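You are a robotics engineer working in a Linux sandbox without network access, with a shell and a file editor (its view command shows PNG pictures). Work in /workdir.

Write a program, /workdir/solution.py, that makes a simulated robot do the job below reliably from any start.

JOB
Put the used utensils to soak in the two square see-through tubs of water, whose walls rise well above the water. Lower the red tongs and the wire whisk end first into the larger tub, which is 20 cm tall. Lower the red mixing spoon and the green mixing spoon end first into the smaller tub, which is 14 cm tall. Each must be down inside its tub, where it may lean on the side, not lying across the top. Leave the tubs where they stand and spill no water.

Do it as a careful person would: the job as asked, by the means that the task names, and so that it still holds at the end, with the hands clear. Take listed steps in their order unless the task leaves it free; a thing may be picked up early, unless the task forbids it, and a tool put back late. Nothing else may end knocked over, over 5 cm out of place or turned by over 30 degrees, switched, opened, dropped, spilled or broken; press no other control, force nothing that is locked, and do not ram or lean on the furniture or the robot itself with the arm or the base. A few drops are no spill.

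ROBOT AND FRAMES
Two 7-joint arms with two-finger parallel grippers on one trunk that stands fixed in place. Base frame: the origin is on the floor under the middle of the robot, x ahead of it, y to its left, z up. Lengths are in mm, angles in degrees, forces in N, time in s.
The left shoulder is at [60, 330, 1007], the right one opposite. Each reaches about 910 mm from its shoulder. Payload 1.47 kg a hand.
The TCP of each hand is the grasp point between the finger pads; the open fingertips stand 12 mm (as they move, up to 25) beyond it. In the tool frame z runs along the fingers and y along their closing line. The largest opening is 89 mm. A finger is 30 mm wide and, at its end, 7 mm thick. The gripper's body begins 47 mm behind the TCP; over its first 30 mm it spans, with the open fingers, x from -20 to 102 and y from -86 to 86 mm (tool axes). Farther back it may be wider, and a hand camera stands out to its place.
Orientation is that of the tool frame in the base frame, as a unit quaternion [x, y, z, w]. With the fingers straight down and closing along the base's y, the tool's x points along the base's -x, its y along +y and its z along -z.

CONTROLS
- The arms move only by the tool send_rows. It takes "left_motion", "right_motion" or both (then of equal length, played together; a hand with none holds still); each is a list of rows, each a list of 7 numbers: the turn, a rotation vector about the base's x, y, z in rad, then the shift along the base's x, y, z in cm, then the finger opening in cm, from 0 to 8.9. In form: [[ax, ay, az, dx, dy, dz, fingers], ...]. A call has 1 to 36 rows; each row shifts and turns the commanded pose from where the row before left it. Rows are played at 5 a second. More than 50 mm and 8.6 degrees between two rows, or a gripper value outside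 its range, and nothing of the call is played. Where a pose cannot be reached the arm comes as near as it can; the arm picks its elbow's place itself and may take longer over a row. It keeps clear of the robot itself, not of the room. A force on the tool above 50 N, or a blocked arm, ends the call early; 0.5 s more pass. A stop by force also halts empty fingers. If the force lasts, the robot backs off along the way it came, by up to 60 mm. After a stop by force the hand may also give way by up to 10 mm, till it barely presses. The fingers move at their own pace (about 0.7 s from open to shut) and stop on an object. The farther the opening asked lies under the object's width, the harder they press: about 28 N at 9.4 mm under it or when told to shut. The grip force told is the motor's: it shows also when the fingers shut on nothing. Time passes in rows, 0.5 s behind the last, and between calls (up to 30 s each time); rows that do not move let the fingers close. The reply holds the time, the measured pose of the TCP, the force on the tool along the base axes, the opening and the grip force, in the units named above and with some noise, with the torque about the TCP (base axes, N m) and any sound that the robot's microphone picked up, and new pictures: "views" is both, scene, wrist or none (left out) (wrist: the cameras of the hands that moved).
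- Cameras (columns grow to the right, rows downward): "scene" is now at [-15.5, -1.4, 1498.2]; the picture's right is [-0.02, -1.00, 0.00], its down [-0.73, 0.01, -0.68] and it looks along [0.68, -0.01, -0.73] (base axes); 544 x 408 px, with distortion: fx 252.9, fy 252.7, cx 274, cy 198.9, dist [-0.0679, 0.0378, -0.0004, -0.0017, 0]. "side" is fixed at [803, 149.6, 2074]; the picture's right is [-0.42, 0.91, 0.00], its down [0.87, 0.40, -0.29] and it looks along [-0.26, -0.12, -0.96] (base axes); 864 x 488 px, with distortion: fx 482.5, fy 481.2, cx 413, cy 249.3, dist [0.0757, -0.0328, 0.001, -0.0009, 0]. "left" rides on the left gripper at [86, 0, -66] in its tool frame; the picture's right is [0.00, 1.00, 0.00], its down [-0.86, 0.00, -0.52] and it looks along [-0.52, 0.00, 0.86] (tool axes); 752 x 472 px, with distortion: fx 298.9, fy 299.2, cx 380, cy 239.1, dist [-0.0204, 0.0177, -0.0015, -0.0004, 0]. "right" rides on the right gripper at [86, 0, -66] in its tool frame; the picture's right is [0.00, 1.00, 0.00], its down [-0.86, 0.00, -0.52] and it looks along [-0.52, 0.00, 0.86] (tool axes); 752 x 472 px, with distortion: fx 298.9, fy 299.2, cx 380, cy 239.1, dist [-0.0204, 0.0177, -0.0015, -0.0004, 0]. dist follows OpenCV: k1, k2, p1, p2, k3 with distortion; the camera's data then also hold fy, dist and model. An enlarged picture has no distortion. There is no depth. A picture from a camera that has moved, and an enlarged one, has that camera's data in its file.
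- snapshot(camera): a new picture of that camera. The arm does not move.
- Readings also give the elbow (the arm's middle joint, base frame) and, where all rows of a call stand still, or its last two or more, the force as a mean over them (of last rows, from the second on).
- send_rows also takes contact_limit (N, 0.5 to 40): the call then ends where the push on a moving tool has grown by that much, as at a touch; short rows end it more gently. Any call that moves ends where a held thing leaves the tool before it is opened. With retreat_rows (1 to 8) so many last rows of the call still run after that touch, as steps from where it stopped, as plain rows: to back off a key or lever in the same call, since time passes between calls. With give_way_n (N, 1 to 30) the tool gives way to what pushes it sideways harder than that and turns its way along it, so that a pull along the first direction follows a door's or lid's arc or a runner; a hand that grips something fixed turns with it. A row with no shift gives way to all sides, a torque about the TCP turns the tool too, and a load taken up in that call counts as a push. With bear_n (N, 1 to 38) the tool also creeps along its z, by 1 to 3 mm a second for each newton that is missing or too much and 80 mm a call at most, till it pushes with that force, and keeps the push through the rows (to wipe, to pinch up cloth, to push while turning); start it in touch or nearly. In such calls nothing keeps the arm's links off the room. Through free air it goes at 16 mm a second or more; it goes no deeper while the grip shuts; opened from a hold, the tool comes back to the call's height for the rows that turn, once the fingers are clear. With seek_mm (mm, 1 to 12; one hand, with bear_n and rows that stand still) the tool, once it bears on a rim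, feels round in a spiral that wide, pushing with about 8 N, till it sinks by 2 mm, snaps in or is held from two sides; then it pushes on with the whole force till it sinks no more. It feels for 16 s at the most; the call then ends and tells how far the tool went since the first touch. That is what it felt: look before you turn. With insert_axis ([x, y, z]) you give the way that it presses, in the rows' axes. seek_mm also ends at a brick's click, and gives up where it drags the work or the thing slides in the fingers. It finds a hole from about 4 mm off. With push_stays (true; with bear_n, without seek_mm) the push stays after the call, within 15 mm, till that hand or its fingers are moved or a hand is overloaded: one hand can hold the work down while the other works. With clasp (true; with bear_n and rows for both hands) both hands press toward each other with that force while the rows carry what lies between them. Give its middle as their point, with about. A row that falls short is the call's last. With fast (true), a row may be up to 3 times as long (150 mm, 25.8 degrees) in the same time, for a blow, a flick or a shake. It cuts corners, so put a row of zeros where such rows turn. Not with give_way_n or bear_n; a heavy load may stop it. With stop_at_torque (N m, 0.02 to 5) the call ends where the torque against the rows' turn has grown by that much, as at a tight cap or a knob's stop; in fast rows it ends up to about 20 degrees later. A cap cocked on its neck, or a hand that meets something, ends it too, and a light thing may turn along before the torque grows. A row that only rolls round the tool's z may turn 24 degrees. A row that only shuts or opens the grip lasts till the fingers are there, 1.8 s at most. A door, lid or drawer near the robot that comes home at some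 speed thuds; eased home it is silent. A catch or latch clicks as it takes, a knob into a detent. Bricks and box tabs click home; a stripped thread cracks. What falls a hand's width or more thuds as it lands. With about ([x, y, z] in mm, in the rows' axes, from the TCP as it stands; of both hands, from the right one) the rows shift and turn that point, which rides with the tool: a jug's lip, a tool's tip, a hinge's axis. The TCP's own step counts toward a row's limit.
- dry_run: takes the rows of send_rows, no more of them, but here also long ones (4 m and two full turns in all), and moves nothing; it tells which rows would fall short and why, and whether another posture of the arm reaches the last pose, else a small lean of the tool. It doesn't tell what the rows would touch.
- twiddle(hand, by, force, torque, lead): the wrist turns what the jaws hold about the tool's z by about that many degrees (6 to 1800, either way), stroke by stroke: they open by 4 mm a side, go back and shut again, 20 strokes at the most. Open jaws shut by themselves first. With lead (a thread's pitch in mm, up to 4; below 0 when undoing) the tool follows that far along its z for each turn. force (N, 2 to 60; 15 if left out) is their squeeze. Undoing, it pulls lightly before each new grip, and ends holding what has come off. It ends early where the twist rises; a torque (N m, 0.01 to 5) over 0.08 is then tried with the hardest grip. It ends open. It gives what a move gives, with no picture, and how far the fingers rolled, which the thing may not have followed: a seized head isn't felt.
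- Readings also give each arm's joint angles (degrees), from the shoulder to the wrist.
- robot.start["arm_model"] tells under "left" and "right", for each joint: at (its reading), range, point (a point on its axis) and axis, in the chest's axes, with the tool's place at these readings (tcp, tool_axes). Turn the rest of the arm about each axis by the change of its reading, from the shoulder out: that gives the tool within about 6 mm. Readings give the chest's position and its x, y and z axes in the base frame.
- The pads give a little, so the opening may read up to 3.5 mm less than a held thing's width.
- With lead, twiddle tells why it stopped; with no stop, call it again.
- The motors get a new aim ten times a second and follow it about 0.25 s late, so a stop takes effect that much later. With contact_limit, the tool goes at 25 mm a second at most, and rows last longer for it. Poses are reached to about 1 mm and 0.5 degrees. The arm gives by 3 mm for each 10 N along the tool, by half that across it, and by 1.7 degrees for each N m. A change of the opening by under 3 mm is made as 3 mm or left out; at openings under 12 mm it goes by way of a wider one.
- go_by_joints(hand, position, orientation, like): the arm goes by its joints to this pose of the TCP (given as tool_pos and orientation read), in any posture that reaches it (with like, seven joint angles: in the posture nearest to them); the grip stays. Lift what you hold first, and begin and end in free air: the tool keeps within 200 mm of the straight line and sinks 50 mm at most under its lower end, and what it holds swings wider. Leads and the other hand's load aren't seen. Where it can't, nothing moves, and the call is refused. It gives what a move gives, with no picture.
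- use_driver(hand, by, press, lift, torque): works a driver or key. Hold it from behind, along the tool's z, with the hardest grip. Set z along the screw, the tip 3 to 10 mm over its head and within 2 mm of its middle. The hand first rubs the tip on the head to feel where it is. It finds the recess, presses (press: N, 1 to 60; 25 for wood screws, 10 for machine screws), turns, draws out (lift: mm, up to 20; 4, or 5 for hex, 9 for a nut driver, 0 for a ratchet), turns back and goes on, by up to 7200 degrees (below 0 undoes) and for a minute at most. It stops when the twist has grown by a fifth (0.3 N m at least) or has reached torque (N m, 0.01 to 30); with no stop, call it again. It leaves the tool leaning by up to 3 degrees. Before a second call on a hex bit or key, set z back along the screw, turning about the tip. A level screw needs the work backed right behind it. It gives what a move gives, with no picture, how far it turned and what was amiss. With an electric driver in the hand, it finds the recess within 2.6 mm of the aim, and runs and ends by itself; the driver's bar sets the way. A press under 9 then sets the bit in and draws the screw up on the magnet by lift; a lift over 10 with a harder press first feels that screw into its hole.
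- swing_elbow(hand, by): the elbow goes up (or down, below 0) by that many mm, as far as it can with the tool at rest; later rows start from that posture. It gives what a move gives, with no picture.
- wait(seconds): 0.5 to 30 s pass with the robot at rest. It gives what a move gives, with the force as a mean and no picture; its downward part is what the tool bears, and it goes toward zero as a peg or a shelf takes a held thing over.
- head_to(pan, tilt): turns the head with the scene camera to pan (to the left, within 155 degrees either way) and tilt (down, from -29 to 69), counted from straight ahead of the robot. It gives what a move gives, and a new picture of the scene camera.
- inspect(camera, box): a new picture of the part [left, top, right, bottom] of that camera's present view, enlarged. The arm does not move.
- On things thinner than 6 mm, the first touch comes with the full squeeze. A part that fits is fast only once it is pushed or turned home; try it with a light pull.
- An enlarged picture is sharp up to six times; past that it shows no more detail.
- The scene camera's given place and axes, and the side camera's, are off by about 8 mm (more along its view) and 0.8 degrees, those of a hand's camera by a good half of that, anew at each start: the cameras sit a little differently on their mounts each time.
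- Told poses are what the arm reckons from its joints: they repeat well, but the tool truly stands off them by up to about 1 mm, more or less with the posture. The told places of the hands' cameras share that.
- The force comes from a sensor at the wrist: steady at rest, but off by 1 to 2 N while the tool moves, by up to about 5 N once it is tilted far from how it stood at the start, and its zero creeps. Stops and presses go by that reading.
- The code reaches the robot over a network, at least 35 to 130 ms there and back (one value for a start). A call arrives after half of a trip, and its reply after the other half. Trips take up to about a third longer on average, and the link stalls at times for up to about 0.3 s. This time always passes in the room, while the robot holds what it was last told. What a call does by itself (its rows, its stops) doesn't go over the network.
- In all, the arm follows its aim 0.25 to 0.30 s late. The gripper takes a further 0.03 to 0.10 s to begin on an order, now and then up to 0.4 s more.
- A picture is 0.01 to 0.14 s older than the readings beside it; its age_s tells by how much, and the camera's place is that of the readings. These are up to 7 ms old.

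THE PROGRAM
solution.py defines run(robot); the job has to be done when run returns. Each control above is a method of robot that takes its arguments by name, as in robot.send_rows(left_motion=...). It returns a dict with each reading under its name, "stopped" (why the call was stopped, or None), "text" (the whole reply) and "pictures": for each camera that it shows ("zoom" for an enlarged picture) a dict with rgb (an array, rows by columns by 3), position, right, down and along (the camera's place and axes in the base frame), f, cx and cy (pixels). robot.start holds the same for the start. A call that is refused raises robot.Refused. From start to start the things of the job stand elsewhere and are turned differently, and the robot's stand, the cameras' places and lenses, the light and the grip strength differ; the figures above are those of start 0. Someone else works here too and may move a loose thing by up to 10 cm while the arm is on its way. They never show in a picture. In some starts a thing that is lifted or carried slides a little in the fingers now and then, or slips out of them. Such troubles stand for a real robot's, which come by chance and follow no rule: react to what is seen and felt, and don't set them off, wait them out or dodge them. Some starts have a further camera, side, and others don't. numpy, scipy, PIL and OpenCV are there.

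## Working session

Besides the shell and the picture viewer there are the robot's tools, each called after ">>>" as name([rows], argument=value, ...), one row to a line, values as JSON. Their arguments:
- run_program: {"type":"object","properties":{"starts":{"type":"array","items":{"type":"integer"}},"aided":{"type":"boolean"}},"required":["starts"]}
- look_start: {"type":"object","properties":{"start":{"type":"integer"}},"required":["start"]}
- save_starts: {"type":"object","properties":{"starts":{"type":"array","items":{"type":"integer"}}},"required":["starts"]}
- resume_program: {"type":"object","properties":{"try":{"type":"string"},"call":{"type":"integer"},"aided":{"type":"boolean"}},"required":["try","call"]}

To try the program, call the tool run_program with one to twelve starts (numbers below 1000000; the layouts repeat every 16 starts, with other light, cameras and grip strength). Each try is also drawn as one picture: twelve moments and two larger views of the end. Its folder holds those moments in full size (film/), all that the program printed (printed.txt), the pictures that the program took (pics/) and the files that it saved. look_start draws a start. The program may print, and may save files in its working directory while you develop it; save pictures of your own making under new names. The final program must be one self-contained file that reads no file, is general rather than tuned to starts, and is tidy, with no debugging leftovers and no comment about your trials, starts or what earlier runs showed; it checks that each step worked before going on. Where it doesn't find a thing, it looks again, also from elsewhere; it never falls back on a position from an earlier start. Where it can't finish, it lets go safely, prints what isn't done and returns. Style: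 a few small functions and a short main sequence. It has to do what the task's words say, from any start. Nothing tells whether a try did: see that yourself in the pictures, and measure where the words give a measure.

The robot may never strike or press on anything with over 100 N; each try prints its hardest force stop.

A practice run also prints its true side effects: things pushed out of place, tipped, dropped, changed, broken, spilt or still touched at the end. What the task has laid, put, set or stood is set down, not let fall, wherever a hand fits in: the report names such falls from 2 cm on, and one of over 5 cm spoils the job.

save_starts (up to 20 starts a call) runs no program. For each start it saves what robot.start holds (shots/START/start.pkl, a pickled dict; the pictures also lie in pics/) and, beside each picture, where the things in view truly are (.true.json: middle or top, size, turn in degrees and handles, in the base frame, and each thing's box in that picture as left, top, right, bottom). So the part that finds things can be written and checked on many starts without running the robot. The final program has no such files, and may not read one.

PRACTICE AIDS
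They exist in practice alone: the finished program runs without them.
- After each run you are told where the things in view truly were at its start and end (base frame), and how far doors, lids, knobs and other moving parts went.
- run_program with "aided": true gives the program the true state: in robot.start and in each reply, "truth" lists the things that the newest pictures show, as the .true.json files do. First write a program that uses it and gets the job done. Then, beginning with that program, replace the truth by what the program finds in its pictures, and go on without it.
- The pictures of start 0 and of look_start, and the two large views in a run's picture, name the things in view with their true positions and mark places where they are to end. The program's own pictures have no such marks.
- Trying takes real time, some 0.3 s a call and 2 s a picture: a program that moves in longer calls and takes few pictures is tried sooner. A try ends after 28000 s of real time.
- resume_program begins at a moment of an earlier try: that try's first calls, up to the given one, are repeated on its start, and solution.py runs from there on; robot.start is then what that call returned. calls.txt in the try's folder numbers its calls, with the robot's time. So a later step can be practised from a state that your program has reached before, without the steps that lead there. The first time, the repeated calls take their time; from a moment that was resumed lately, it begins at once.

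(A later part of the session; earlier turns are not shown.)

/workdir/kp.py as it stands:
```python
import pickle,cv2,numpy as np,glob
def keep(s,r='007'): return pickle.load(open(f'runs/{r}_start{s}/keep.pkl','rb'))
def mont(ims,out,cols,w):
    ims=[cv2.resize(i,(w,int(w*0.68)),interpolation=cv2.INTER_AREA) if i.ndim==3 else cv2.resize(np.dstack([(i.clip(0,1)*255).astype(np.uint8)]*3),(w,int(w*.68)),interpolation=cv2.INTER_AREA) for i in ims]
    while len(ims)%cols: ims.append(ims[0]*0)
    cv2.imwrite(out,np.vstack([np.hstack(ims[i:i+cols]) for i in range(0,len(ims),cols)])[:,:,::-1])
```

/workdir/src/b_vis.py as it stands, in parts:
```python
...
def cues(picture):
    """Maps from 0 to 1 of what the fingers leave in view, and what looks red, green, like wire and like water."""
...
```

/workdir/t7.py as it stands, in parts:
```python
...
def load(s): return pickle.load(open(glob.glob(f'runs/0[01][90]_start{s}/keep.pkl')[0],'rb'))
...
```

View /workdir/my/a.png

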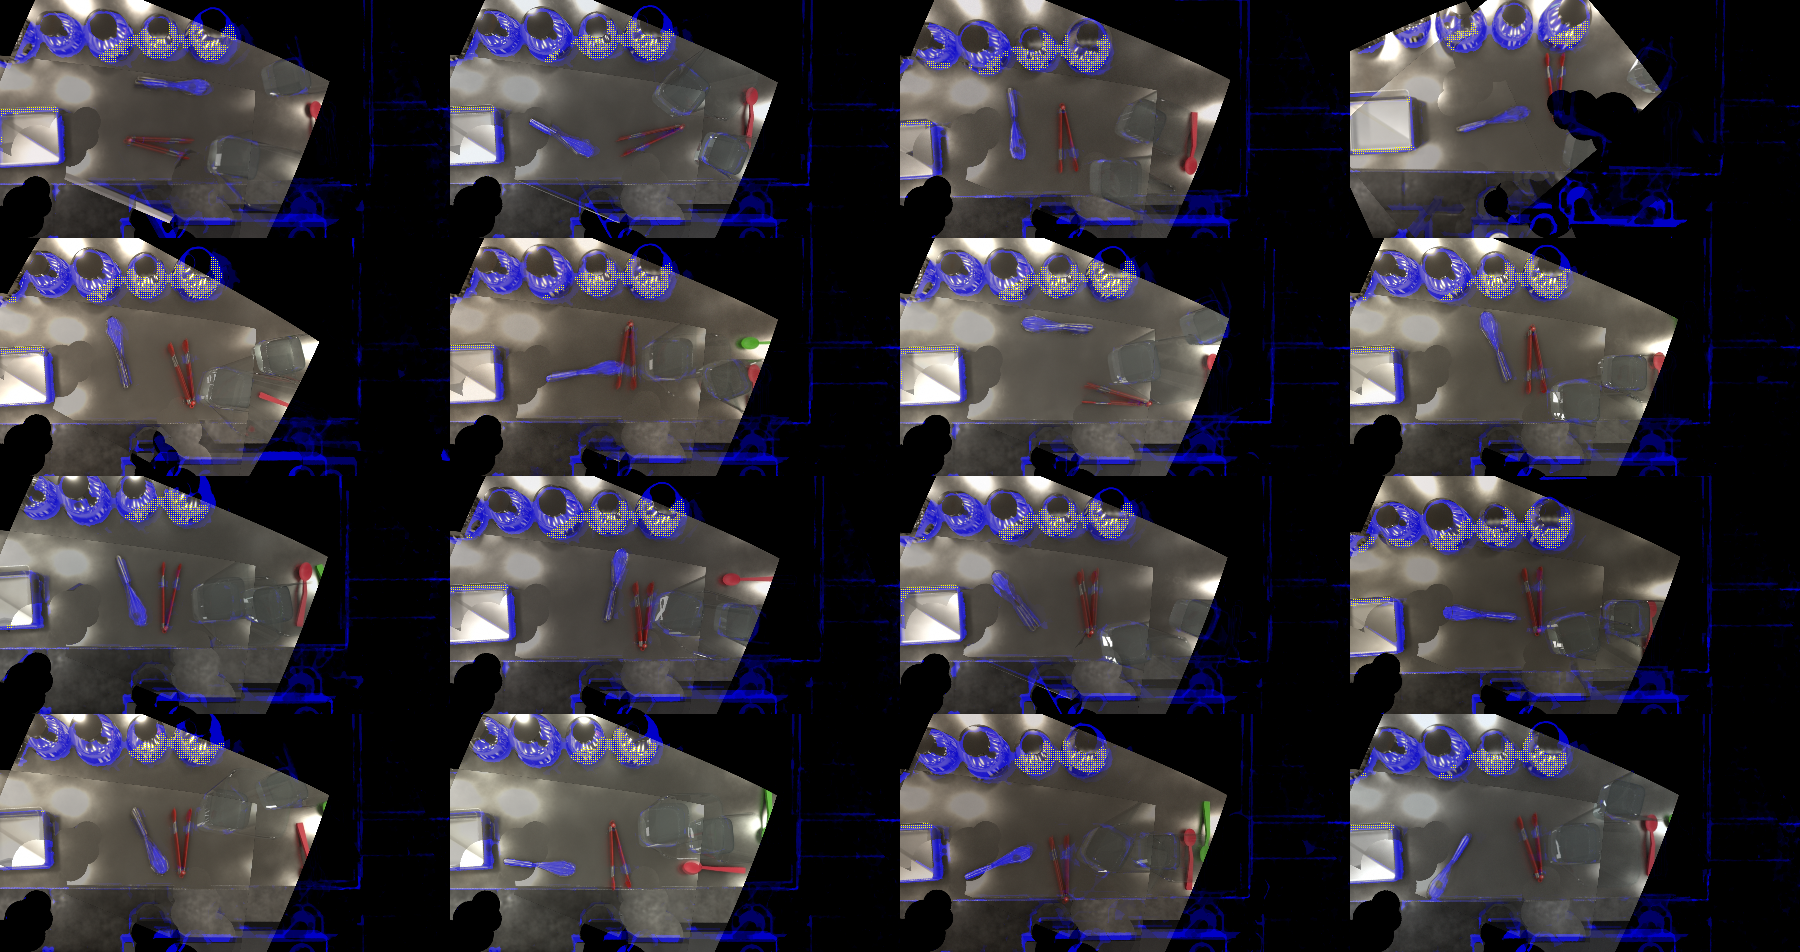

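```bash
cd /workdir && cat > t8.py <<'E'
from t7 import *
ims=[]
l,P,T=load(61)
for p in P[:2]:
  for k,g in ((18,6),(12,6)):
    q=dict(p); q.pop('cues',None); q['fingers']=p['fingers'][:k]; im=p['rgb'].copy(); im[...,0]=np.where(cues(q)['seen']<.5,im[...,0]+60,im[...,0]); ims.append(im)
mont(ims,'my/a.png',2,600)
E
python3 t8.py
```

```text
(no output)
```

View /workdir/my/a.png

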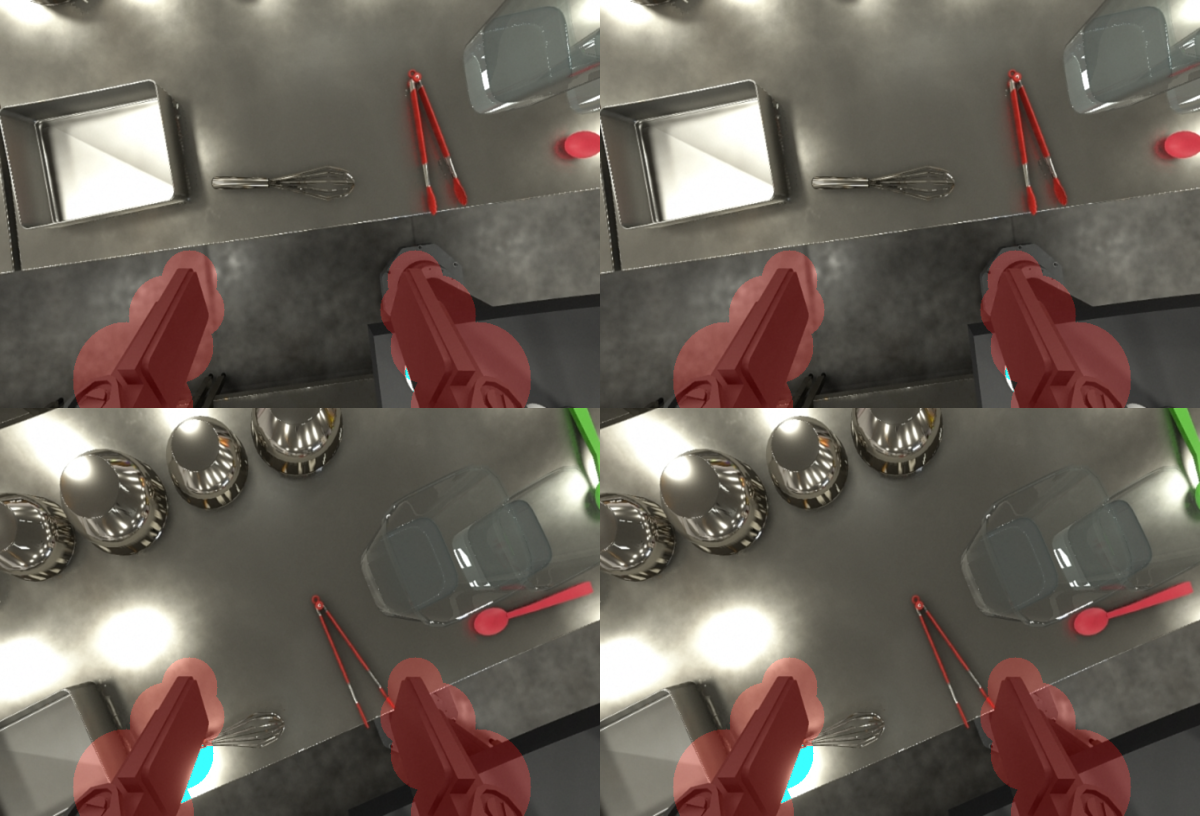

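```bash
cd /workdir && ls && cat src/a_geo.py src/b_vis.py
```

```text
aid.py
base.py
camu.py
collect1.py
data.py
harness.py
inhand.py
kin.py
kp.py
lay.py
layouts.json
lib.py
mk.py
mont.py
my
pics
runs
shots
solution.py
src
src_v1
start0
t1.py
t10.py
t11.py
t12.py
t13.py
t2.py
t3.py
t4.py
t5.py
t6.py
t7.py
t8.py
t9.py
tr.py
x1.py
x2.py
x3.py
x4.py
"""Stand four utensils, working end down, in two tubs of water.

Poses are 4x4 matrices in the base frame, lengths are in mm. A utensil's frame lies under the
end of its handle with x toward the working end; a tub's frame lies under its middle.
"""
from collections import namedtuple
from contextlib import suppress
from functools import cache
from itertools import product

import cv2
import numpy as np
from scipy.optimize import least_squares, minimize
from scipy.spatial import ConvexHull, cKDTree
from scipy.spatial.transform import Rotation

RANDOM = np.random.default_rng(0)


class Trouble(Exception):
    """A step did not work."""


# ---------------------------------------------------------------- geometry

def pose(at=(0, 0, 0), axes=np.eye(3)):
    """Poses from places and rotation matrices, singly or in arrays."""
    at, axes = np.asarray(at, float), np.asarray(axes, float)
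    out = np.zeros(np.broadcast_shapes(at.shape[:-1], axes.shape[:-2]) + (4, 4))
    out[..., :3, :3], out[..., :3, 3], out[..., 3, 3] = axes, at, 1
    return out


def columns(*values):
    return np.stack(np.broadcast_arrays(*values), -1)


def shift(x=0, y=0, z=0):
    return pose(columns(x, y, z))


def spin(vectors):
    """Poses turned by rotation vectors."""
    matrices = Rotation.from_rotvec(np.reshape(vectors, (-1, 3))).as_matrix()
    return pose(axes=matrices.reshape(np.shape(vectors) + (3,)))


def turn(axis, degrees):
    """Poses turned about the axis 'x', 'y' or 'z'."""
    return spin(np.radians(degrees)[..., None] * np.eye(3)["xyz".index(axis)])


def twist(start, end):
    """The rotation vectors that turn the start poses into the end poses."""
    return Rotation.from_matrix(end[..., :3, :3] @ start[..., :3, :3].swapaxes(-1, -2)).as_rotvec()


def blend(start, end, count):
    """Paths (paths, count, 4, 4) of even steps from the start poses to the end poses."""
    part = np.linspace(0, 1, count + 1)[1:, None]
    path = spin(part * twist(start, end)[:, None]) @ start[..., None, :, :]
    path[..., :3, 3] = start[..., None, :3, 3] + part * (end - start)[:, None, :3, 3]
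    return path


def carry(frame, points):
    """Points (..., n, 3) given in a frame (..., 4, 4), in the frame's parent."""
    return points @ frame[..., :3, :3].swapaxes(-1, -2) + frame[..., None, :3, 3]


def placed(frame, balls):
    """Balls (x, y, z, radius) given in a frame, in the frame's parent."""
    centres = carry(frame, balls[..., :3])
    return np.concatenate([centres, np.broadcast_to(balls[..., 3:], centres.shape[:-1] + (1,))], -1)


def bottom(balls):
    return (balls[..., 2] - balls[..., 3]).min(-1)


def norm(vectors):
    return np.linalg.norm(vectors, axis=-1)


def unit(vectors):
    return vectors / norm(vectors)[..., None]


def grid(*values):
    """All combinations of the values, one array for each list given."""
    return [axis.ravel() for axis in np.meshgrid(*values, indexing="ij")]


def chain(*nodes, step=12):
    """Balls strung along a line through the nodes."""
    nodes = np.array(nodes, float)
    run = np.r_[0, np.cumsum(norm(np.diff(nodes[:, :3], axis=0)))]
    places = np.linspace(0, run[-1], int(run[-1] / step) + 2)
    return np.stack([np.interp(places, run, column) for column in nodes.T], 1)


def square_distance(xy, half, corner=30):
    """Signed distance from the outline of a square with round corners."""
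    over = np.abs(xy) - np.asarray(half - corner)[..., None]
    return norm(over.clip(0)) + over.max(-1).clip(None, 0) - corner


# ---------------------------------------------------------------- the things

# weight is in N; balance is measured from the handle's end, and so is grip: where the hold may
# begin, where it ends for soaking, and where for sliding. roll is the hand's lean to the side.
Utensil = namedtuple("Utensil", "tub cue length weight balance grip roll strokes")
# foot, rim and water are half widths; level is the water's depth.
Tub = namedtuple("Tub", "height foot rim water level")

TONGS = [[(7, 0, 22, 7), (18, 0, 22, 8)],
         [(38, -8, 15, 3.5), (275, -33, 15, 3.5)], [(38, 8, 15, 3.5), (275, 33, 15, 3.5)]]
WHISK = [[(11, 0, 12, 11.5), (116, 0, 19, 8.5)], [(130, 0, 20, 6), (240, 0, 28, 31), (266, 0, 29, 27)]]
SPOON = [[(9, 0, 4, 11.5), (130, 0, 14, 6.5), (184, 0, 11, 5.5)],
         [(198, 0, 11, 16), (220, 0, 11, 26), (243, 0, 11, 17)]]
UTENSILS = {"tongs": Utensil("large tub", "red", 278, 1.5, 140, (48, 80, 150), 13, TONGS),
            "whisk": Utensil("large tub", "wire", 293, 1.3, 195, (38, 70, 115), 14, WHISK),
            "red spoon": Utensil("small tub", "red", 260, 0.9, 125, (60, 100, 165), 7, SPOON),
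            "green spoon": Utensil("small tub", "green", 260, 0.9, 125, (60, 100, 165), 7, SPOON)}
TUBS = {"large tub": Tub(200, 76, 85, 77.5, 55), "small tub": Tub(140, 66, 75, 70.5, 45)}


def balls_of(name, step=12):
    return np.vstack([chain(*stroke, step=step) for stroke in UTENSILS[name].strokes])


def spine(name, along):
    """Frames on a utensil's centre line, so far from the handle's end."""
    balls = balls_of(name)
    balls = balls[balls[:, 0].argsort()]
    return shift(along, 0, np.interp(along, balls[:, 0], balls[:, 2]))


def width_of(name, along):
    balls = balls_of(name)
    balls = balls[balls[:, 0].argsort()]
    return 2 * np.interp(along, balls[:, 0], np.abs(balls[:, 1]) + balls[:, 3])


def head_of(name):
    """The frame in the middle of a utensil's working end."""
    return spine(name, UTENSILS[name].length - 25)


# ---------------------------------------------------------------- seeing

CELL = 4
AREA = np.stack(np.meshgrid(np.arange(200, 1150, CELL), np.arange(-800, 1000, CELL), 0, indexing="ij"), -1)[:, :, 0]


def project(picture, points):
    """Pixel coordinates of points in the base frame."""
    seen = (points - picture["position"]) @ np.array([picture[k] for k in ("right", "down", "along")]).T
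    x, y = np.moveaxis((seen[..., :2] / seen[..., 2:].clip(1)).clip(-3, 3), -1, 0)
    k1, k2, p1, p2, _ = picture.get("dist", np.zeros(5))
    r2 = x * x + y * y
    radial = 1 + k1 * r2 + k2 * r2 * r2
    u = x * radial + 2 * p1 * x * y + p2 * (r2 + 2 * x * x)
    v = y * radial + 2 * p2 * x * y + p1 * (r2 + 2 * y * y)
    return u * picture["f"] + picture["cx"], v * picture.get("fy", picture["f"]) + picture["cy"]


def pixels_per_mm(picture, points):
    return picture["f"] / ((points - picture["position"]) @ picture["along"]).clip(20)


def sample(image, picture, points):
    """An image's values where a picture shows the points; 0 outside it."""
    u, v = (c.reshape(-1, c.shape[-1]).astype(np.float32) for c in project(picture, points))
    return cv2.remap(image, u, v, cv2.INTER_LINEAR).reshape(points.shape[:-1])


def blur(image, sigma):
    return cv2.GaussianBlur(image, (0, 0), sigma)


def spread(image, size):
    return cv2.dilate(image, cv2.getStructuringElement(cv2.MORPH_ELLIPSE, (size, size)))


def ramp(value, low, high):
    return np.clip((value - low) / (high - low), 0, 1)


def cues(picture):
    """Maps from 0 to 1 of what the fingers leave in view, and what looks red, green, like wire and like water."""
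    if "cues" not in picture:
        rgb = picture["rgb"].astype(np.float32)
        seen = np.ones(rgb.shape[:2], np.float32)
        for *centre, radius in picture.get("fingers", ()):
            u, v = project(picture, np.array(centre))
            cv2.circle(seen, (int(u), int(v)), int((radius + 6) * pixels_per_mm(picture, np.array(centre))), 0, -1)
        r, g, b = np.moveaxis(np.log(blur(rgb, 0.7) + 8), -1, 0)
        middle = np.s_[len(r) // 6:len(r) * 3 // 5, r.shape[1] // 4:r.shape[1] * 3 // 4]
        red, green, blue = (tint - np.median(tint[middle])
                            for tint in (r - np.maximum(g, b), g - np.maximum(r, b), (g + b) / 2 - r))
        red, green = ramp(red, 0.45, 0.9), ramp(green, 0.25, 0.55)
        grey = np.log(rgb.mean(2) + 15)
        fine = blur(np.abs(blur(grey, 0.7) - blur(grey, 2)), 1)
        plain = seen * (1 - spread(np.maximum(red, green), 7))
        picture["cues"] = {
            "seen": seen, "red": red * seen, "green": green * seen,
            "wire": -spread(-spread(ramp(fine - np.median(fine[middle]), 0.01, 0.035) * plain, 11), 13),
            "water": (blur(blue, 1) / 0.07).clip(-1, 1) * plain * (1 - spread(ramp(rgb.max(2), 225, 245), 7))}
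    return picture["cues"]


def layers(pictures, cue, points):
    return np.array([sample(cues(picture)[cue], picture, points) for picture in pictures])


def overlay(pictures, cue, points):
    """A cue at points, averaged over the pictures that show them."""
    return layers(pictures, cue, points).sum(0) / layers(pictures, "seen", points).sum(0).clip(1)


def table_height(pictures):
    """The height of the table, from where the pictures agree on the coloured things that lie on it."""
    def agreement(height):
        views = sum(layers(pictures, cue, AREA + (0, 0, height + 11)) for cue in ("red", "green"))
        return (views.sum(0) ** 2).sum() / ((views ** 2).sum() + 1)

    rough = max(range(650, 1050, 12), key=agreement)
    return max(range(rough - 12, rough + 13), key=agreement)


@cache
def template(name, band):
    """Points on and around a thing, with weights that average to 1 on it and count against it around it."""
    xy = columns(*grid(np.arange(-119, 340, 2), np.arange(-119, 120, 2)))
    if name in TUBS:
        gap, height = square_distance(xy, TUBS[name].water, 26), np.full(len(xy), TUBS[name].level)
    else:
        balls = balls_of(name, step=3)
        gaps = norm(xy[:, None] - balls[:, :2]) - balls[:, 3]
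        gap, height = gaps.min(1), balls[gaps.argmin(1), 2]
    margin, band, against = (4, 20, 2) if name == "whisk" else (1, band, 1)
    inside, around = (gap < 0) & (gap > -20), (gap > margin) & (gap < margin + band)
    weights = inside / inside.sum() - against * around / around.sum()
    return np.c_[xy, height][weights != 0], weights[weights != 0]


def search(name, view, allowed):
    """The best (x, y, yaw) for a thing in a map of the area, with its middle in the allowed cells."""
    points, weights = template(name, 26 if name in TUBS else 14)
    middle, reach = np.r_[points[:, :2].mean(0), 0], 208 // CELL
    best = (-np.inf,)
    for yaw in range(0, 90 if name in TUBS else 360, 4):
        cells = np.rint(carry(turn("z", yaw), points - middle)[:, :2] / CELL).astype(int) + reach
        kernel = np.zeros((2 * reach + 1,) * 2, np.float32)
        np.add.at(kernel, tuple(cells.T), weights)
        scores = cv2.filter2D(view, -1, kernel, borderType=cv2.BORDER_CONSTANT) - 2 * ~allowed
        origin = AREA.reshape(-1, 3)[scores.argmax()] - carry(turn("z", yaw), middle[None])[0]
        best = max(best, (scores.max(), *origin[:2], yaw))
    return best[1:]


def polish(score, steps):
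    """The values near zero where the score is highest, and that score."""
    simplex = np.vstack([np.zeros(len(steps)), np.diag(steps)])
    fit = minimize(lambda values: -score(values), simplex[0], method="Nelder-Mead",
                   options={"initial_simplex": simplex, "xatol": 0.1, "fatol": 1e-4})
    return fit.x, -fit.fun


def cue_of(name):
    return "water" if name in TUBS else UTENSILS[name].cue


def refine(name, pictures, start):
    """The best pose for a thing near a pose, how well it matches, and how much of it is in view, up to 1."""
    points, weights = template(name, 8)

    def frame(values):
        return start @ shift(*values[:2]) @ turn("z", values[2])

    values, score = polish(lambda v: overlay(pictures, cue_of(name), carry(frame(v), points)) @ weights, [4, 4, 2])
    shown = overlay(pictures, "seen", carry(frame(values), points)) @ weights.clip(0)
    return frame(values), score / max(shown, 0.3), shown


def locate(name, pictures, world, allowed):
    """As refine, for a thing anywhere in the allowed cells; other known things are left out of account."""
    level = AREA + (0, 0, world.table + (TUBS[name].level if name in TUBS else head_of(name)[2, 3]))
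    free = world.room(columns(*np.moveaxis(level, -1, 0), 0), [name, "clutter", "left", "right"]) > 10
    x, y, yaw = search(name, overlay(pictures, cue_of(name), level) * (free | (name in TUBS)), allowed)
    return refine(name, pictures, shift(x, y, world.table) @ turn("z", yaw))


def camera_of(picture):
    return pose(picture["position"], columns(picture["right"], picture["down"], picture["along"]))


def remounted(picture, error):
    """A picture whose camera's place is corrected by a pose."""
    return picture | dict(zip(("right", "down", "along", "position"), (camera_of(picture) @ error)[:3].T))


def calibrate(pictures, world):
    """The errors of the hands' cameras, and the table's height, with which the pictures agree best."""
    sightings = {name: [] for name in world.poses}
    for name, picture in product(world.poses, pictures):
        frame, score, shown = refine(name, [picture], world.poses[name])
        if score > 0.4 and shown > 0.97:
            marks = carry(frame, spine(name, np.array([50, 220]))[:, :3, 3])
            sightings[name].append((picture, carry(np.linalg.inv(camera_of(picture)), marks), marks[:, 2:]))

    def errors(values):
        return dict(zip(("left", "right"), (pose(2.5 * v[:3]) @ spin(0.005 * v[3:]) for v in values[1:].reshape(2, 6))))

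    def misses(values):
        out, mounts = [values], errors(values)
        for seen in filter(None, sightings.values()):
            marks = []
            for picture, rays, heights in seen:
                camera = camera_of(picture) @ mounts[picture["side"]]
                rays = rays @ camera[:3, :3].T
                marks.append(camera[:3, 3] + rays * (heights + 40 * values[0] - camera[2, 3]) / rays[:, 2:])
            out.append((marks - np.mean(marks, 0)).ravel() / 2.5)
        return np.concatenate(out)

    values = least_squares(misses, np.zeros(13), loss="soft_l1").x
    return errors(values), world.table + 40 * values[0]


def near(place, radius):
    """The cells of the area within a radius of a place."""
    return norm(AREA[..., :2] - place[:2]) < radius


def clutter(pictures, world):
    """Balls that cover whatever else stands on the table: places over it where the pictures all show edges."""
    points = AREA + (0, 0, world.table + 45)
    solid = (overlay(pictures, "wire", points) > 0.75) & (layers(pictures, "seen", points).sum(0) > 1.5)
    solid = spread(-spread(-solid.astype(np.float32), 4), 4)[::2, ::2] > 0
    balls = columns(*points[::2, ::2][solid].T, 8) - (0, 0, 25, 0)
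    front = min(frame[0, 3] for frame in world.poses.values())
    balls = balls[(world.room(balls, ["clutter"]) > 20) & ((balls[:, 0] > front) | (np.abs(balls[:, 1]) > 700))]
    return np.vstack([balls + (0, 0, lift, 0) for lift in (-10, 5, 20, 35, 50)])
```

```bash
cd /workdir && cat src/c_arm.py src/d_plan.py
```

```text
# ---------------------------------------------------------------- the robot's shape and the room

JOINT_LOW = np.radians([-110, -65, -75, 30, -160, -50, -170])
JOINT_HIGH = np.radians([110, 95, 75, 152, 160, 142, 170])
PARKED = np.radians([-56, 6, 0, 90, 80, 127, -104])
CAMERA = shift(86, 0, -66) @ turn("y", -31.2) @ turn("z", 90)
OPEN = 89
FINGER_BALLS = 12


def fingertips(opening):
    """The outer corners of the fingertips in the tool frame; they swing forward as they close."""
    beyond = np.sqrt(55 ** 2 - (opening / 2 - 9) ** 2) - 30
    return np.stack([columns(x, side * (opening / 2 + 7), beyond) for x in (-15, 15) for side in (-1, 1)], -2)


def hand_balls(opening):
    """Balls that cover the hand in its tool frame, those of the fingers first."""
    tip, half = fingertips(opening)[..., 0, 2], opening / 2
    fingers = [(x, side * (half + r - 2), tip - back, r)
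               for side in (-1, 1) for x in (-9, 9) for back, r in ((6, 6), (22, 8), (42, 10))]
    knuckles = [(0, side * y, z, 20) for side in (-1, 1)
                for y, z in ((half + 18, tip - 64), (38 + 0.33 * opening, -72), (48, -92))]
    body = [(0, y, z, r) for y in (-18, 18) for z, r in ((-70, 24), (-95, 38), (-130, 42))]
    camera = [(86, y, -66, 22) for y in (-12, 12)] + [(70, 0, -95, 16), (52, 0, -120, 16)]
    balls = fingers + knuckles + body + camera + [(0, 0, -175, 52)]
    return np.stack(np.broadcast_arrays(*[columns(*ball) for ball in balls]), -2)


class Kinematics:
    """Forward and inverse kinematics of one arm, for many postures at once."""

    def __init__(self, start, side):
        model = start["arm_model"][side]
        chest = pose(start["chest position"], np.transpose(start["chest axes"]))
        self.zero = np.radians(model["at"])
        self.axes = unit(np.array(model["axis"]) @ chest[:3, :3].T)
        self.points = carry(chest, np.array(model["point"]))
        tool_axes = Rotation.from_matrix(np.transpose(model["tool_axes"])).as_matrix()
        self.tool = chest @ pose(model["tcp"], tool_axes)

    def bearing(self, places):
        """The directions from the shoulder to places, in radians about the vertical."""
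        away = places - self.points[0]
        return np.arctan2(away[..., 1], away[..., 0])

    def forward(self, joints):
        """Tool poses, and a point on each joint's axis and its direction."""
        frame, points, axes = np.tile(np.eye(4), (len(joints), 1, 1)), [], []
        for point, axis, angle in zip(self.points, self.axes, (joints - self.zero).T):
            points.append(frame[:, :3, :3] @ point + frame[:, :3, 3])
            axes.append(frame[:, :3, :3] @ axis)
            swing = Rotation.from_rotvec(angle[:, None] * axis).as_matrix()
            frame = frame @ pose(point - swing @ point, swing)
        return frame @ self.tool, np.stack(points, 1), np.stack(axes, 1)

    def nearer(self, joints, goals, ease):
        """One step of the joints toward tool poses, eased away from their ends; and the miss before it."""
        tool, points, axes = self.forward(joints)
        miss = np.c_[(goals - tool)[:, :3, 3] / 300, twist(tool, goals)][..., None]
        jacobian = np.dstack([np.cross(axes, tool[:, None, :3, 3] - points) / 300, axes]).swapaxes(1, 2)
        away = -ease * (0.25 * off_middle(joints) ** 9 + 0.05 * joints * np.eye(7)[2])[..., None]
        square = jacobian @ jacobian.swapaxes(1, 2) + 1e-3 * np.eye(6)
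        step = (jacobian.swapaxes(1, 2) @ np.linalg.solve(square, miss - jacobian @ away) + away)[..., 0]
        return joints + step / (np.abs(step).max(1, keepdims=True) / 0.4).clip(1), norm(miss[..., 0])

    def inverse(self, goals, joints=None):
        """Postures for tool poses, near the given ones or else easy ones, and whether they reach."""
        if joints is None:
            joints = np.tile(np.radians([0, 5, 0, 80, 0, 70, 0]), (len(goals), 1))
            joints[:, 0] = self.bearing(goals[:, :3, 3] - 150 * goals[:, :3, 2]) * self.axes[0, 2]
            for count in range(34):
                joints, _ = self.nearer(joints, goals, ease=1)
                roll = (joints[:, 6] + np.pi) % (2 * np.pi) - np.pi
                joints = joints.clip(JOINT_LOW, JOINT_HIGH)
                joints[:, 6] = roll if count < 20 else joints[:, 6]
        for _ in range(7):
            joints, miss = self.nearer(joints, goals, ease=0)
            joints = joints.clip(JOINT_LOW, JOINT_HIGH)
        return joints, miss < 0.004

    def links(self, joints):
        """Tool poses, and balls that cover the upper arm, the forearm and the wrist."""
        tool, points, axes = self.forward(joints)
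        shoulder, elbow, wrist = points[:, 1], points[:, 3], points[:, 4]
        heel = wrist + axes[:, 4] * ((elbow - wrist) * axes[:, 4]).sum(1, keepdims=True)
        centres = [(shoulder + elbow) / 2, elbow, *np.linspace(heel, wrist, 6),
                   tool[:, :3, 3] - 225 * tool[:, :3, 2]]
        radii = np.broadcast_to(np.c_[[90, 100, 90, 80, 65, 62, 65, 72, 55]], (len(joints), 9, 1))
        return tool, np.dstack([np.stack(centres, 1), radii])


def off_middle(joints):
    """How far joints are from the middle of their range, from -1 to 1."""
    return (2 * joints - JOINT_HIGH - JOINT_LOW) / (JOINT_HIGH - JOINT_LOW)


class World:
    """What is known of the table and the things on it."""

    def __init__(self):
        self.table, self.edges, self.poses = 1000, None, {}
        self.solids = {"mast": chain((-20, 0, 750, 80), (-20, 0, 1560, 90), step=60)}

    def set_table(self, height):
        self.poses = {name: shift(z=height - self.table) @ frame for name, frame in self.poses.items()}
        self.table = height

    def outline_table(self):
        """The table reaches at least as far as the things that lie on it."""
        spots = [carry(self.poses[name], spine(name, np.array([50, 210]))[:, :3, 3]) for name in UTENSILS]
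        spots += [carry(self.poses[name], np.stack(grid((-55, 55), (-55, 55), (0,)), 1)) for name in TUBS]
        self.edges = ConvexHull(np.vstack(spots)[:, :2]).equations

    def overhang(self, name, frames):
        """How far a utensil at these poses lies beyond the part of the table that is known."""
        spots = carry(frames, spine(name, np.array([70, 200]))[:, :3, 3])
        return (spots[..., :2] @ self.edges[:, :2].T + self.edges[:, 2]).max((-2, -1))

    def room(self, balls, but=()):
        """The free room around each ball, with some things left out; the table does not count."""
        solids = {name: placed(frame, balls_of(name) + (0, 0, 0, 4))
                  for name, frame in self.poses.items() if name in UTENSILS} | self.solids
        others = np.vstack([solid for name, solid in solids.items() if name not in but])
        reach, nearest = cKDTree(others[:, :3]).query(balls[..., :3], k=2)
        room = (reach - others[nearest, 3]).min(-1)
        for name in TUBS.keys() & self.poses.keys():
            tub, local = TUBS[name], carry(np.linalg.inv(self.poses[name]), balls[..., :3])
            half = np.interp(local[..., 2], (0, tub.height), (tub.foot, tub.rim))
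            wall = square_distance(local[..., :2], half - 2)
            room = np.minimum(room, np.hypot(wall, (local[..., 2] - tub.height).clip(0)) - 2)
        return room - balls[..., 3]

    def hand_room(self, tools, opening, but):
        """The least free room around the hand at each tool pose; the fingers may touch the table."""
        balls = placed(tools, hand_balls(opening))
        return np.minimum(self.room(balls, but).min(-1), bottom(balls[..., FINGER_BALLS:, :]) - self.table)


# ---------------------------------------------------------------- planning

HOVER, OVER_RIM = 120, 35
# hold is the tool's pose in the utensil's frame; joints is the posture over it; path is the utensil's.
Plan = namedtuple("Plan", "cost name to_tub arm opening hold joints path")
NO_PLAN = Plan(np.inf, *[None] * 7)


def cramped(room, wish, least):
    """A cost for having less room than wished for; endless under the least that will do."""
    return np.where(room < least, np.inf, ((wish - room).clip(0) / (wish - least)) ** 2)


def draw(costs, count):
    """Indices drawn at random, the cheap ones most often."""
    if not np.isfinite(costs).any():
        raise Trouble("there is no way to do it")
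    odds = np.exp(costs.min() - costs)
    return RANDOM.choice(len(costs), count, p=odds / odds.sum())


def sweep(arm, joints, paths, opening, name):
    """Follow paths of tool poses from postures: the last postures, and the costs of the worst steps."""
    joints, worst = np.broadcast_to(joints, (len(paths), 7)).copy(), np.zeros(len(paths))
    for tools in paths.swapaxes(0, 1):
        live = np.isfinite(worst)
        if live.any():
            moved, reached = arm.inverse(tools[live], joints[live])
            cost = (off_middle(moved) ** 12).sum(1) + (np.abs(moved - joints[live]).max(1) / 0.7) ** 4
            cost += cramped(arm.rooms(moved, np.broadcast_to(opening, len(paths))[live], name), 28, 9)
            joints[live], worst[live] = moved, np.where(reached, np.maximum(worst[live], cost), np.inf)
    return joints, worst


def rises(tools, heights):
    """Paths upward from tool poses, in the plane between the fingers."""
    up = unit(np.eye(3)[2] - tools[..., :3, 1] * tools[..., 2:3, 1])
    return pose(columns(heights) * up[..., None, :]) @ tools[..., None, :, :]


def grasps(name, places, tilts, rolls=(-1, 0, 1)):
    """Holds that pinch a utensil just over the table, the openings for them, and their costs."""
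    utensil = UTENSILS[name]
    along, tilt, roll, flip = grid(places, tilts, rolls, (0, 180))
    holds = spine(name, along) @ turn("x", roll * utensil.roll) @ turn("y", 180 - tilt) @ turn("z", flip)
    lowest = carry(holds, np.vstack([fingertips(22), fingertips(44)]))[..., 2].min(1)
    costs = np.where(tilt < 0, tilt / 12, (tilt - 15) / 45) ** 2 + roll ** 2
    costs += (utensil.weight * (along - utensil.balance) / 200) ** 2
    return holds @ shift(z=(1 - lowest) / holds[:, 2, 2]), width_of(name, along) + 30, costs


def picks(arm, name, tools, openings):
    """Postures at grasping tool poses and over them, and the costs of picking there."""
    low, reached = arm.inverse(tools)
    high, costs = sweep(arm, low, rises(tools, np.linspace(0, HOVER, 4)), openings, name)
    return low, high, np.where(reached, costs, np.inf)


def leanings(name, inset, rolls):
    """Poses in its tub's frame of a utensil that stands on the floor and passes so far from the rim."""
    tub = TUBS[UTENSILS[name].tub]
    x, y, side, roll = grid(*[np.linspace(-1, 1, 7) * (tub.foot - inset - 6)] * 2,
                            np.radians(np.arange(0, 360, 15)), rolls)
    way = columns(np.cos(side), np.sin(side), 0)
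    rim = way * (tub.rim - inset) / np.abs(way).max(1, keepdims=True) ** 0.75
    down = unit(columns(x, y, 25 - tub.height) - rim)
    across = unit(np.cross(down, way))
    outward = ((down * way).sum(1) < -0.15) & (np.abs(np.cross(down, way)[:, 2]) < 0.25)
    frames = pose(columns(x, y, 0), columns(down, across, np.cross(down, across)))
    frames = (frames @ turn("x", roll) @ np.linalg.inv(head_of(name)))[outward]
    return shift(z=4 - bottom(placed(frames, balls_of(name)))) @ frames


def stands(world, name):
    return world.poses[UTENSILS[name].tub] @ leanings(name, 28, np.arange(0, 360, 15))


def stand_costs(world, name, frames):
    """The costs of the room on the way down to these poses; in the large tub, keep to one wall."""
    heights = np.linspace(0, TUBS[UTENSILS[name].tub].height, 6)
    balls = placed(shift(z=heights) @ frames[:, None], balls_of(name, 18))
    costs = cramped(world.room(balls, UTENSILS).min((1, 2)), 22, 7)
    costs += cramped(world.room(balls, [name]).min((1, 2)), 12, -10)
    return costs + (UTENSILS[name].tub == "large tub") * (norm(frames[:, :2, 0]) / 0.35) ** 2


def release_costs(arm, name, frames, holds, openings):
    """The costs of letting go at these poses: the hand's room, its reach, and the twist on the grip."""
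    tools, utensil = frames @ holds, UTENSILS[name]
    lever = (frames @ spine(name, utensil.balance) - tools)[:, :3, 3]
    torque = utensil.weight * np.cross(lever, tools[:, :3, 1])[:, 2]
    wrist = norm(tools[:, :3, 3] - 240 * tools[:, :3, 2] - arm.points[1])
    costs = cramped(arm.world.hand_room(tools, openings, [name, arm.side]), 28, 10) + (torque / 70) ** 4
    return costs + cramped(np.minimum(wrist - 300, 720 - wrist), 60, 0) + cramped(-tools[:, 2, 2], 0.3, 0)


def over_rim(name, frames):
    return shift(z=TUBS[UTENSILS[name].tub].height + OVER_RIM) @ frames


def retreats(tools):
    """Tool paths back from a utensil that was let go, and upward."""
    back = tools @ shift(z=-70)
    return np.stack([tools @ shift(z=-35), back, shift(z=60) @ back], -3)


def lowerings(name, tools):
    """Tool paths from over the rim down to these poses, and away again."""
    over = over_rim(name, tools)
    return np.concatenate([over[:, None], blend(over, tools, 4), retreats(tools)], 1)


def raisings(arm, name, frames):
    """Paths of a utensil: tipped up about its working end, lifted, and carried to over these poses.

    The whisk would swing in the fingers, so the table bears its head until it is upright.
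    """
    world, head, count = arm.world, head_of(name), len(frames)
    start, end = world.poses[name] @ head, over_rim(name, frames) @ head
    first = shift(z=RANDOM.choice([0] if name == "whisk" else [20, 20, 120, 220], count)) @ start
    swing = arm.bearing(start[:3, 3]) - arm.bearing(end[:, :3, 3])
    swing = np.degrees(swing) * RANDOM.uniform(0, 1.5, count) + RANDOM.normal(0, 25, count)
    rising = blend(first, pose(first[:, :3, 3], (turn("z", swing) @ end)[:, :3, :3]), 10)
    sunk = world.table - bottom(placed(rising @ np.linalg.inv(head), balls_of(name)))
    rising = shift(z=sunk.clip(0) + np.linspace(1, 10, 10)) @ rising
    high = shift(z=RANDOM.choice([0, 0, 50, 100], count)) @ end
    lifted = shift(z=high[:, 2, 3] - rising[:, -1, 2, 3]) @ rising[:, -1]
    legs = [blend(start, first, 3), rising, blend(rising[:, -1], lifted, 3), blend(lifted, high, 6), end[:, None]]
    return np.concatenate(legs, 1) @ np.linalg.inv(head)


def load_costs(world, name, paths):
    """The costs of the room that a carried utensil has along its paths."""
    room = world.room(placed(paths, balls_of(name, 20)), [name]).min(2)
    at_first = world.room(placed(world.poses[name], balls_of(name, 20)), [name]).min()
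    return cramped(room, 30, min(8, at_first - 3)).mean(1) * 2


def plan_soak(arm, name):
    """The cheapest way found for an arm to take a utensil from the table to over its tub."""
    world = arm.world
    holds, openings, costs = grasps(name, np.linspace(*UTENSILS[name].grip[:2], 5), np.arange(-15, 46, 5))
    low, high, pick_costs = picks(arm, name, world.poses[name] @ holds, openings)
    hold = draw((costs + pick_costs) / 2, 9000)
    frames = RANDOM.permutation(stands(world, name))[:2500]
    in_tub = stand_costs(world, name, frames)
    stand = draw(in_tub / 2, len(hold))
    costs = (costs + pick_costs)[hold] + in_tub[stand]
    costs += release_costs(arm, name, frames[stand], holds[hold], openings[hold])
    tried = np.unique(draw(costs / 2, 1500))
    tools = frames[stand[tried]] @ holds[hold[tried]]
    reached = arm.inverse(tools)[1] & arm.inverse(over_rim(name, tools))[1]
    tried = tried[draw(np.where(reached, costs[tried] / 2, np.inf), 700)]
    hold, frames, costs = hold[tried], frames[stand[tried]], costs[tried]
    paths = raisings(arm, name, frames)
    tools = np.concatenate([paths @ holds[hold, None], lowerings(name, frames @ holds[hold])], 1)
    costs += load_costs(world, name, paths) + sweep(arm, low[hold], tools, openings[hold], name)[1]
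    best = costs.argmin()
    hold = hold[best]
    return Plan(costs[best], name, True, arm, openings[hold], holds[hold], high[hold], paths[best])


def plan_lowering(plan, hold, shunned):
    """The pose in its tub for a utensil that hangs over it, with its head away from shunned poses."""
    arm, name, head = plan.arm, plan.name, head_of(plan.name)
    frames = stands(arm.world, name)
    costs = (norm(twist(arm.at, frames @ hold)) / 0.6) ** 2
    for frame in shunned:
        costs += cramped(norm(((frames - frame) @ head)[:, :2, 3]), 50, 15)
    tried = costs.argsort()[:2000]
    frames, costs = frames[tried], costs[tried]
    costs += stand_costs(arm.world, name, frames) + release_costs(arm, name, frames, hold, plan.opening)
    tried = costs.argsort()[:300]
    frames, costs = frames[tried], costs[tried]
    tools = np.concatenate([blend(arm.at, over_rim(name, frames @ hold), 3), lowerings(name, frames @ hold)], 1)
    costs += sweep(arm, arm.joints, tools, plan.opening, name)[1]
    if not np.isfinite(costs.min()):
        raise Trouble("there is no way down into the tub")
    return frames[costs.argmin()]


def spots(arm, name, count=900):
    """Poses on the table near a utensil, and the costs of its lying there."""
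    world, middle = arm.world, shift(UTENSILS[name].length / 2)
    x, y, yaw = RANDOM.normal(0, (110, 110, 70), (count, 3)).T
    frames = world.poses[name] @ middle @ shift(x, y) @ turn("z", yaw) @ np.linalg.inv(middle)
    costs = cramped(-world.overhang(name, frames), 20, -10) + np.hypot(x, y) / 300 + np.abs(yaw) / 200
    costs += cramped(world.room(placed(frames, balls_of(name)), [name]).min(1), 60, 15)
    frames, costs = frames[np.isfinite(costs)], costs[np.isfinite(costs)]
    holds, openings, _ = grasps(name, UTENSILS[name].grip[:1], (25,), (0,))
    ease = [picks(arm, name, frames @ hold, openings[0] + 30)[2].clip(0, 3) for hold in holds]
    return frames, costs + np.min(ease, 0) + np.mean(ease, 0) / 3


def plan_slide(arm, name):
    """A way to move a utensil over the table to where it is easier to take; the cost includes that."""
    world, start, utensil = arm.world, arm.world.poses[name], UTENSILS[name]
    holds, openings, costs = grasps(name, np.linspace(*utensil.grip[::2], 8), np.arange(-15, 31, 5))
    low, high, pick_costs = picks(arm, name, start @ holds, openings)
    ends, end_costs = spots(arm, name)
    hold, end = draw(costs + pick_costs, 500), draw(end_costs, 500)
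    balanced = utensil.weight * np.abs(holds[hold, 0, 3] - utensil.balance) < 50
    lift = shift(z=np.where(balanced, RANDOM.choice([6, 80], len(hold)), 6))
    grip = shift(holds[hold, 0, 3])
    across = blend(lift @ start @ grip, lift @ ends[end] @ grip, 10) @ np.linalg.inv(grip)[:, None]
    paths = np.concatenate([(lift @ start)[:, None], across, ends[end, None]], 1)
    tools = np.concatenate([paths @ holds[hold, None], rises(ends[end] @ holds[hold], (40, 80))], 1)
    costs = (costs + pick_costs)[hold] + load_costs(world, name, paths)
    costs += sweep(arm, low[hold], tools, openings[hold], name)[1]
    costs += cramped(-world.overhang(name, paths).max(1), 0, min(-30, -10 - world.overhang(name, start)))
    plans = [NO_PLAN]
    for i in (costs + end_costs[end]).argsort()[:3]:
        world.poses[name] = ends[end[i]]
        cost = costs[i] / 3 + best_plan(plan_soak, [arm], name).cost
        plans.append(Plan(cost, name, False, arm, openings[hold[i]], holds[hold[i]], high[hold[i]], paths[i]))
    world.poses[name] = start
    return min(plans, key=lambda plan: plan.cost)


def best_plan(planner, arms, name):
    plans = [NO_PLAN]
    for arm in arms:
        with suppress(Trouble):
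            plans.append(planner(arm, name))
    return min(plans, key=lambda plan: plan.cost)


def choose_plan(arms, names, easy):
    """The first plan that is easy enough for one of these utensils, or else the cheapest."""
    plans = []
    for name in names:
        for planner in (plan_soak, plan_slide):
            plans.append(best_plan(planner, arms, name))
            if plans[-1].cost < easy:
                return plans[-1]
    return plans[draw(100 * np.array([plan.cost for plan in plans]), 1)[0]]
```

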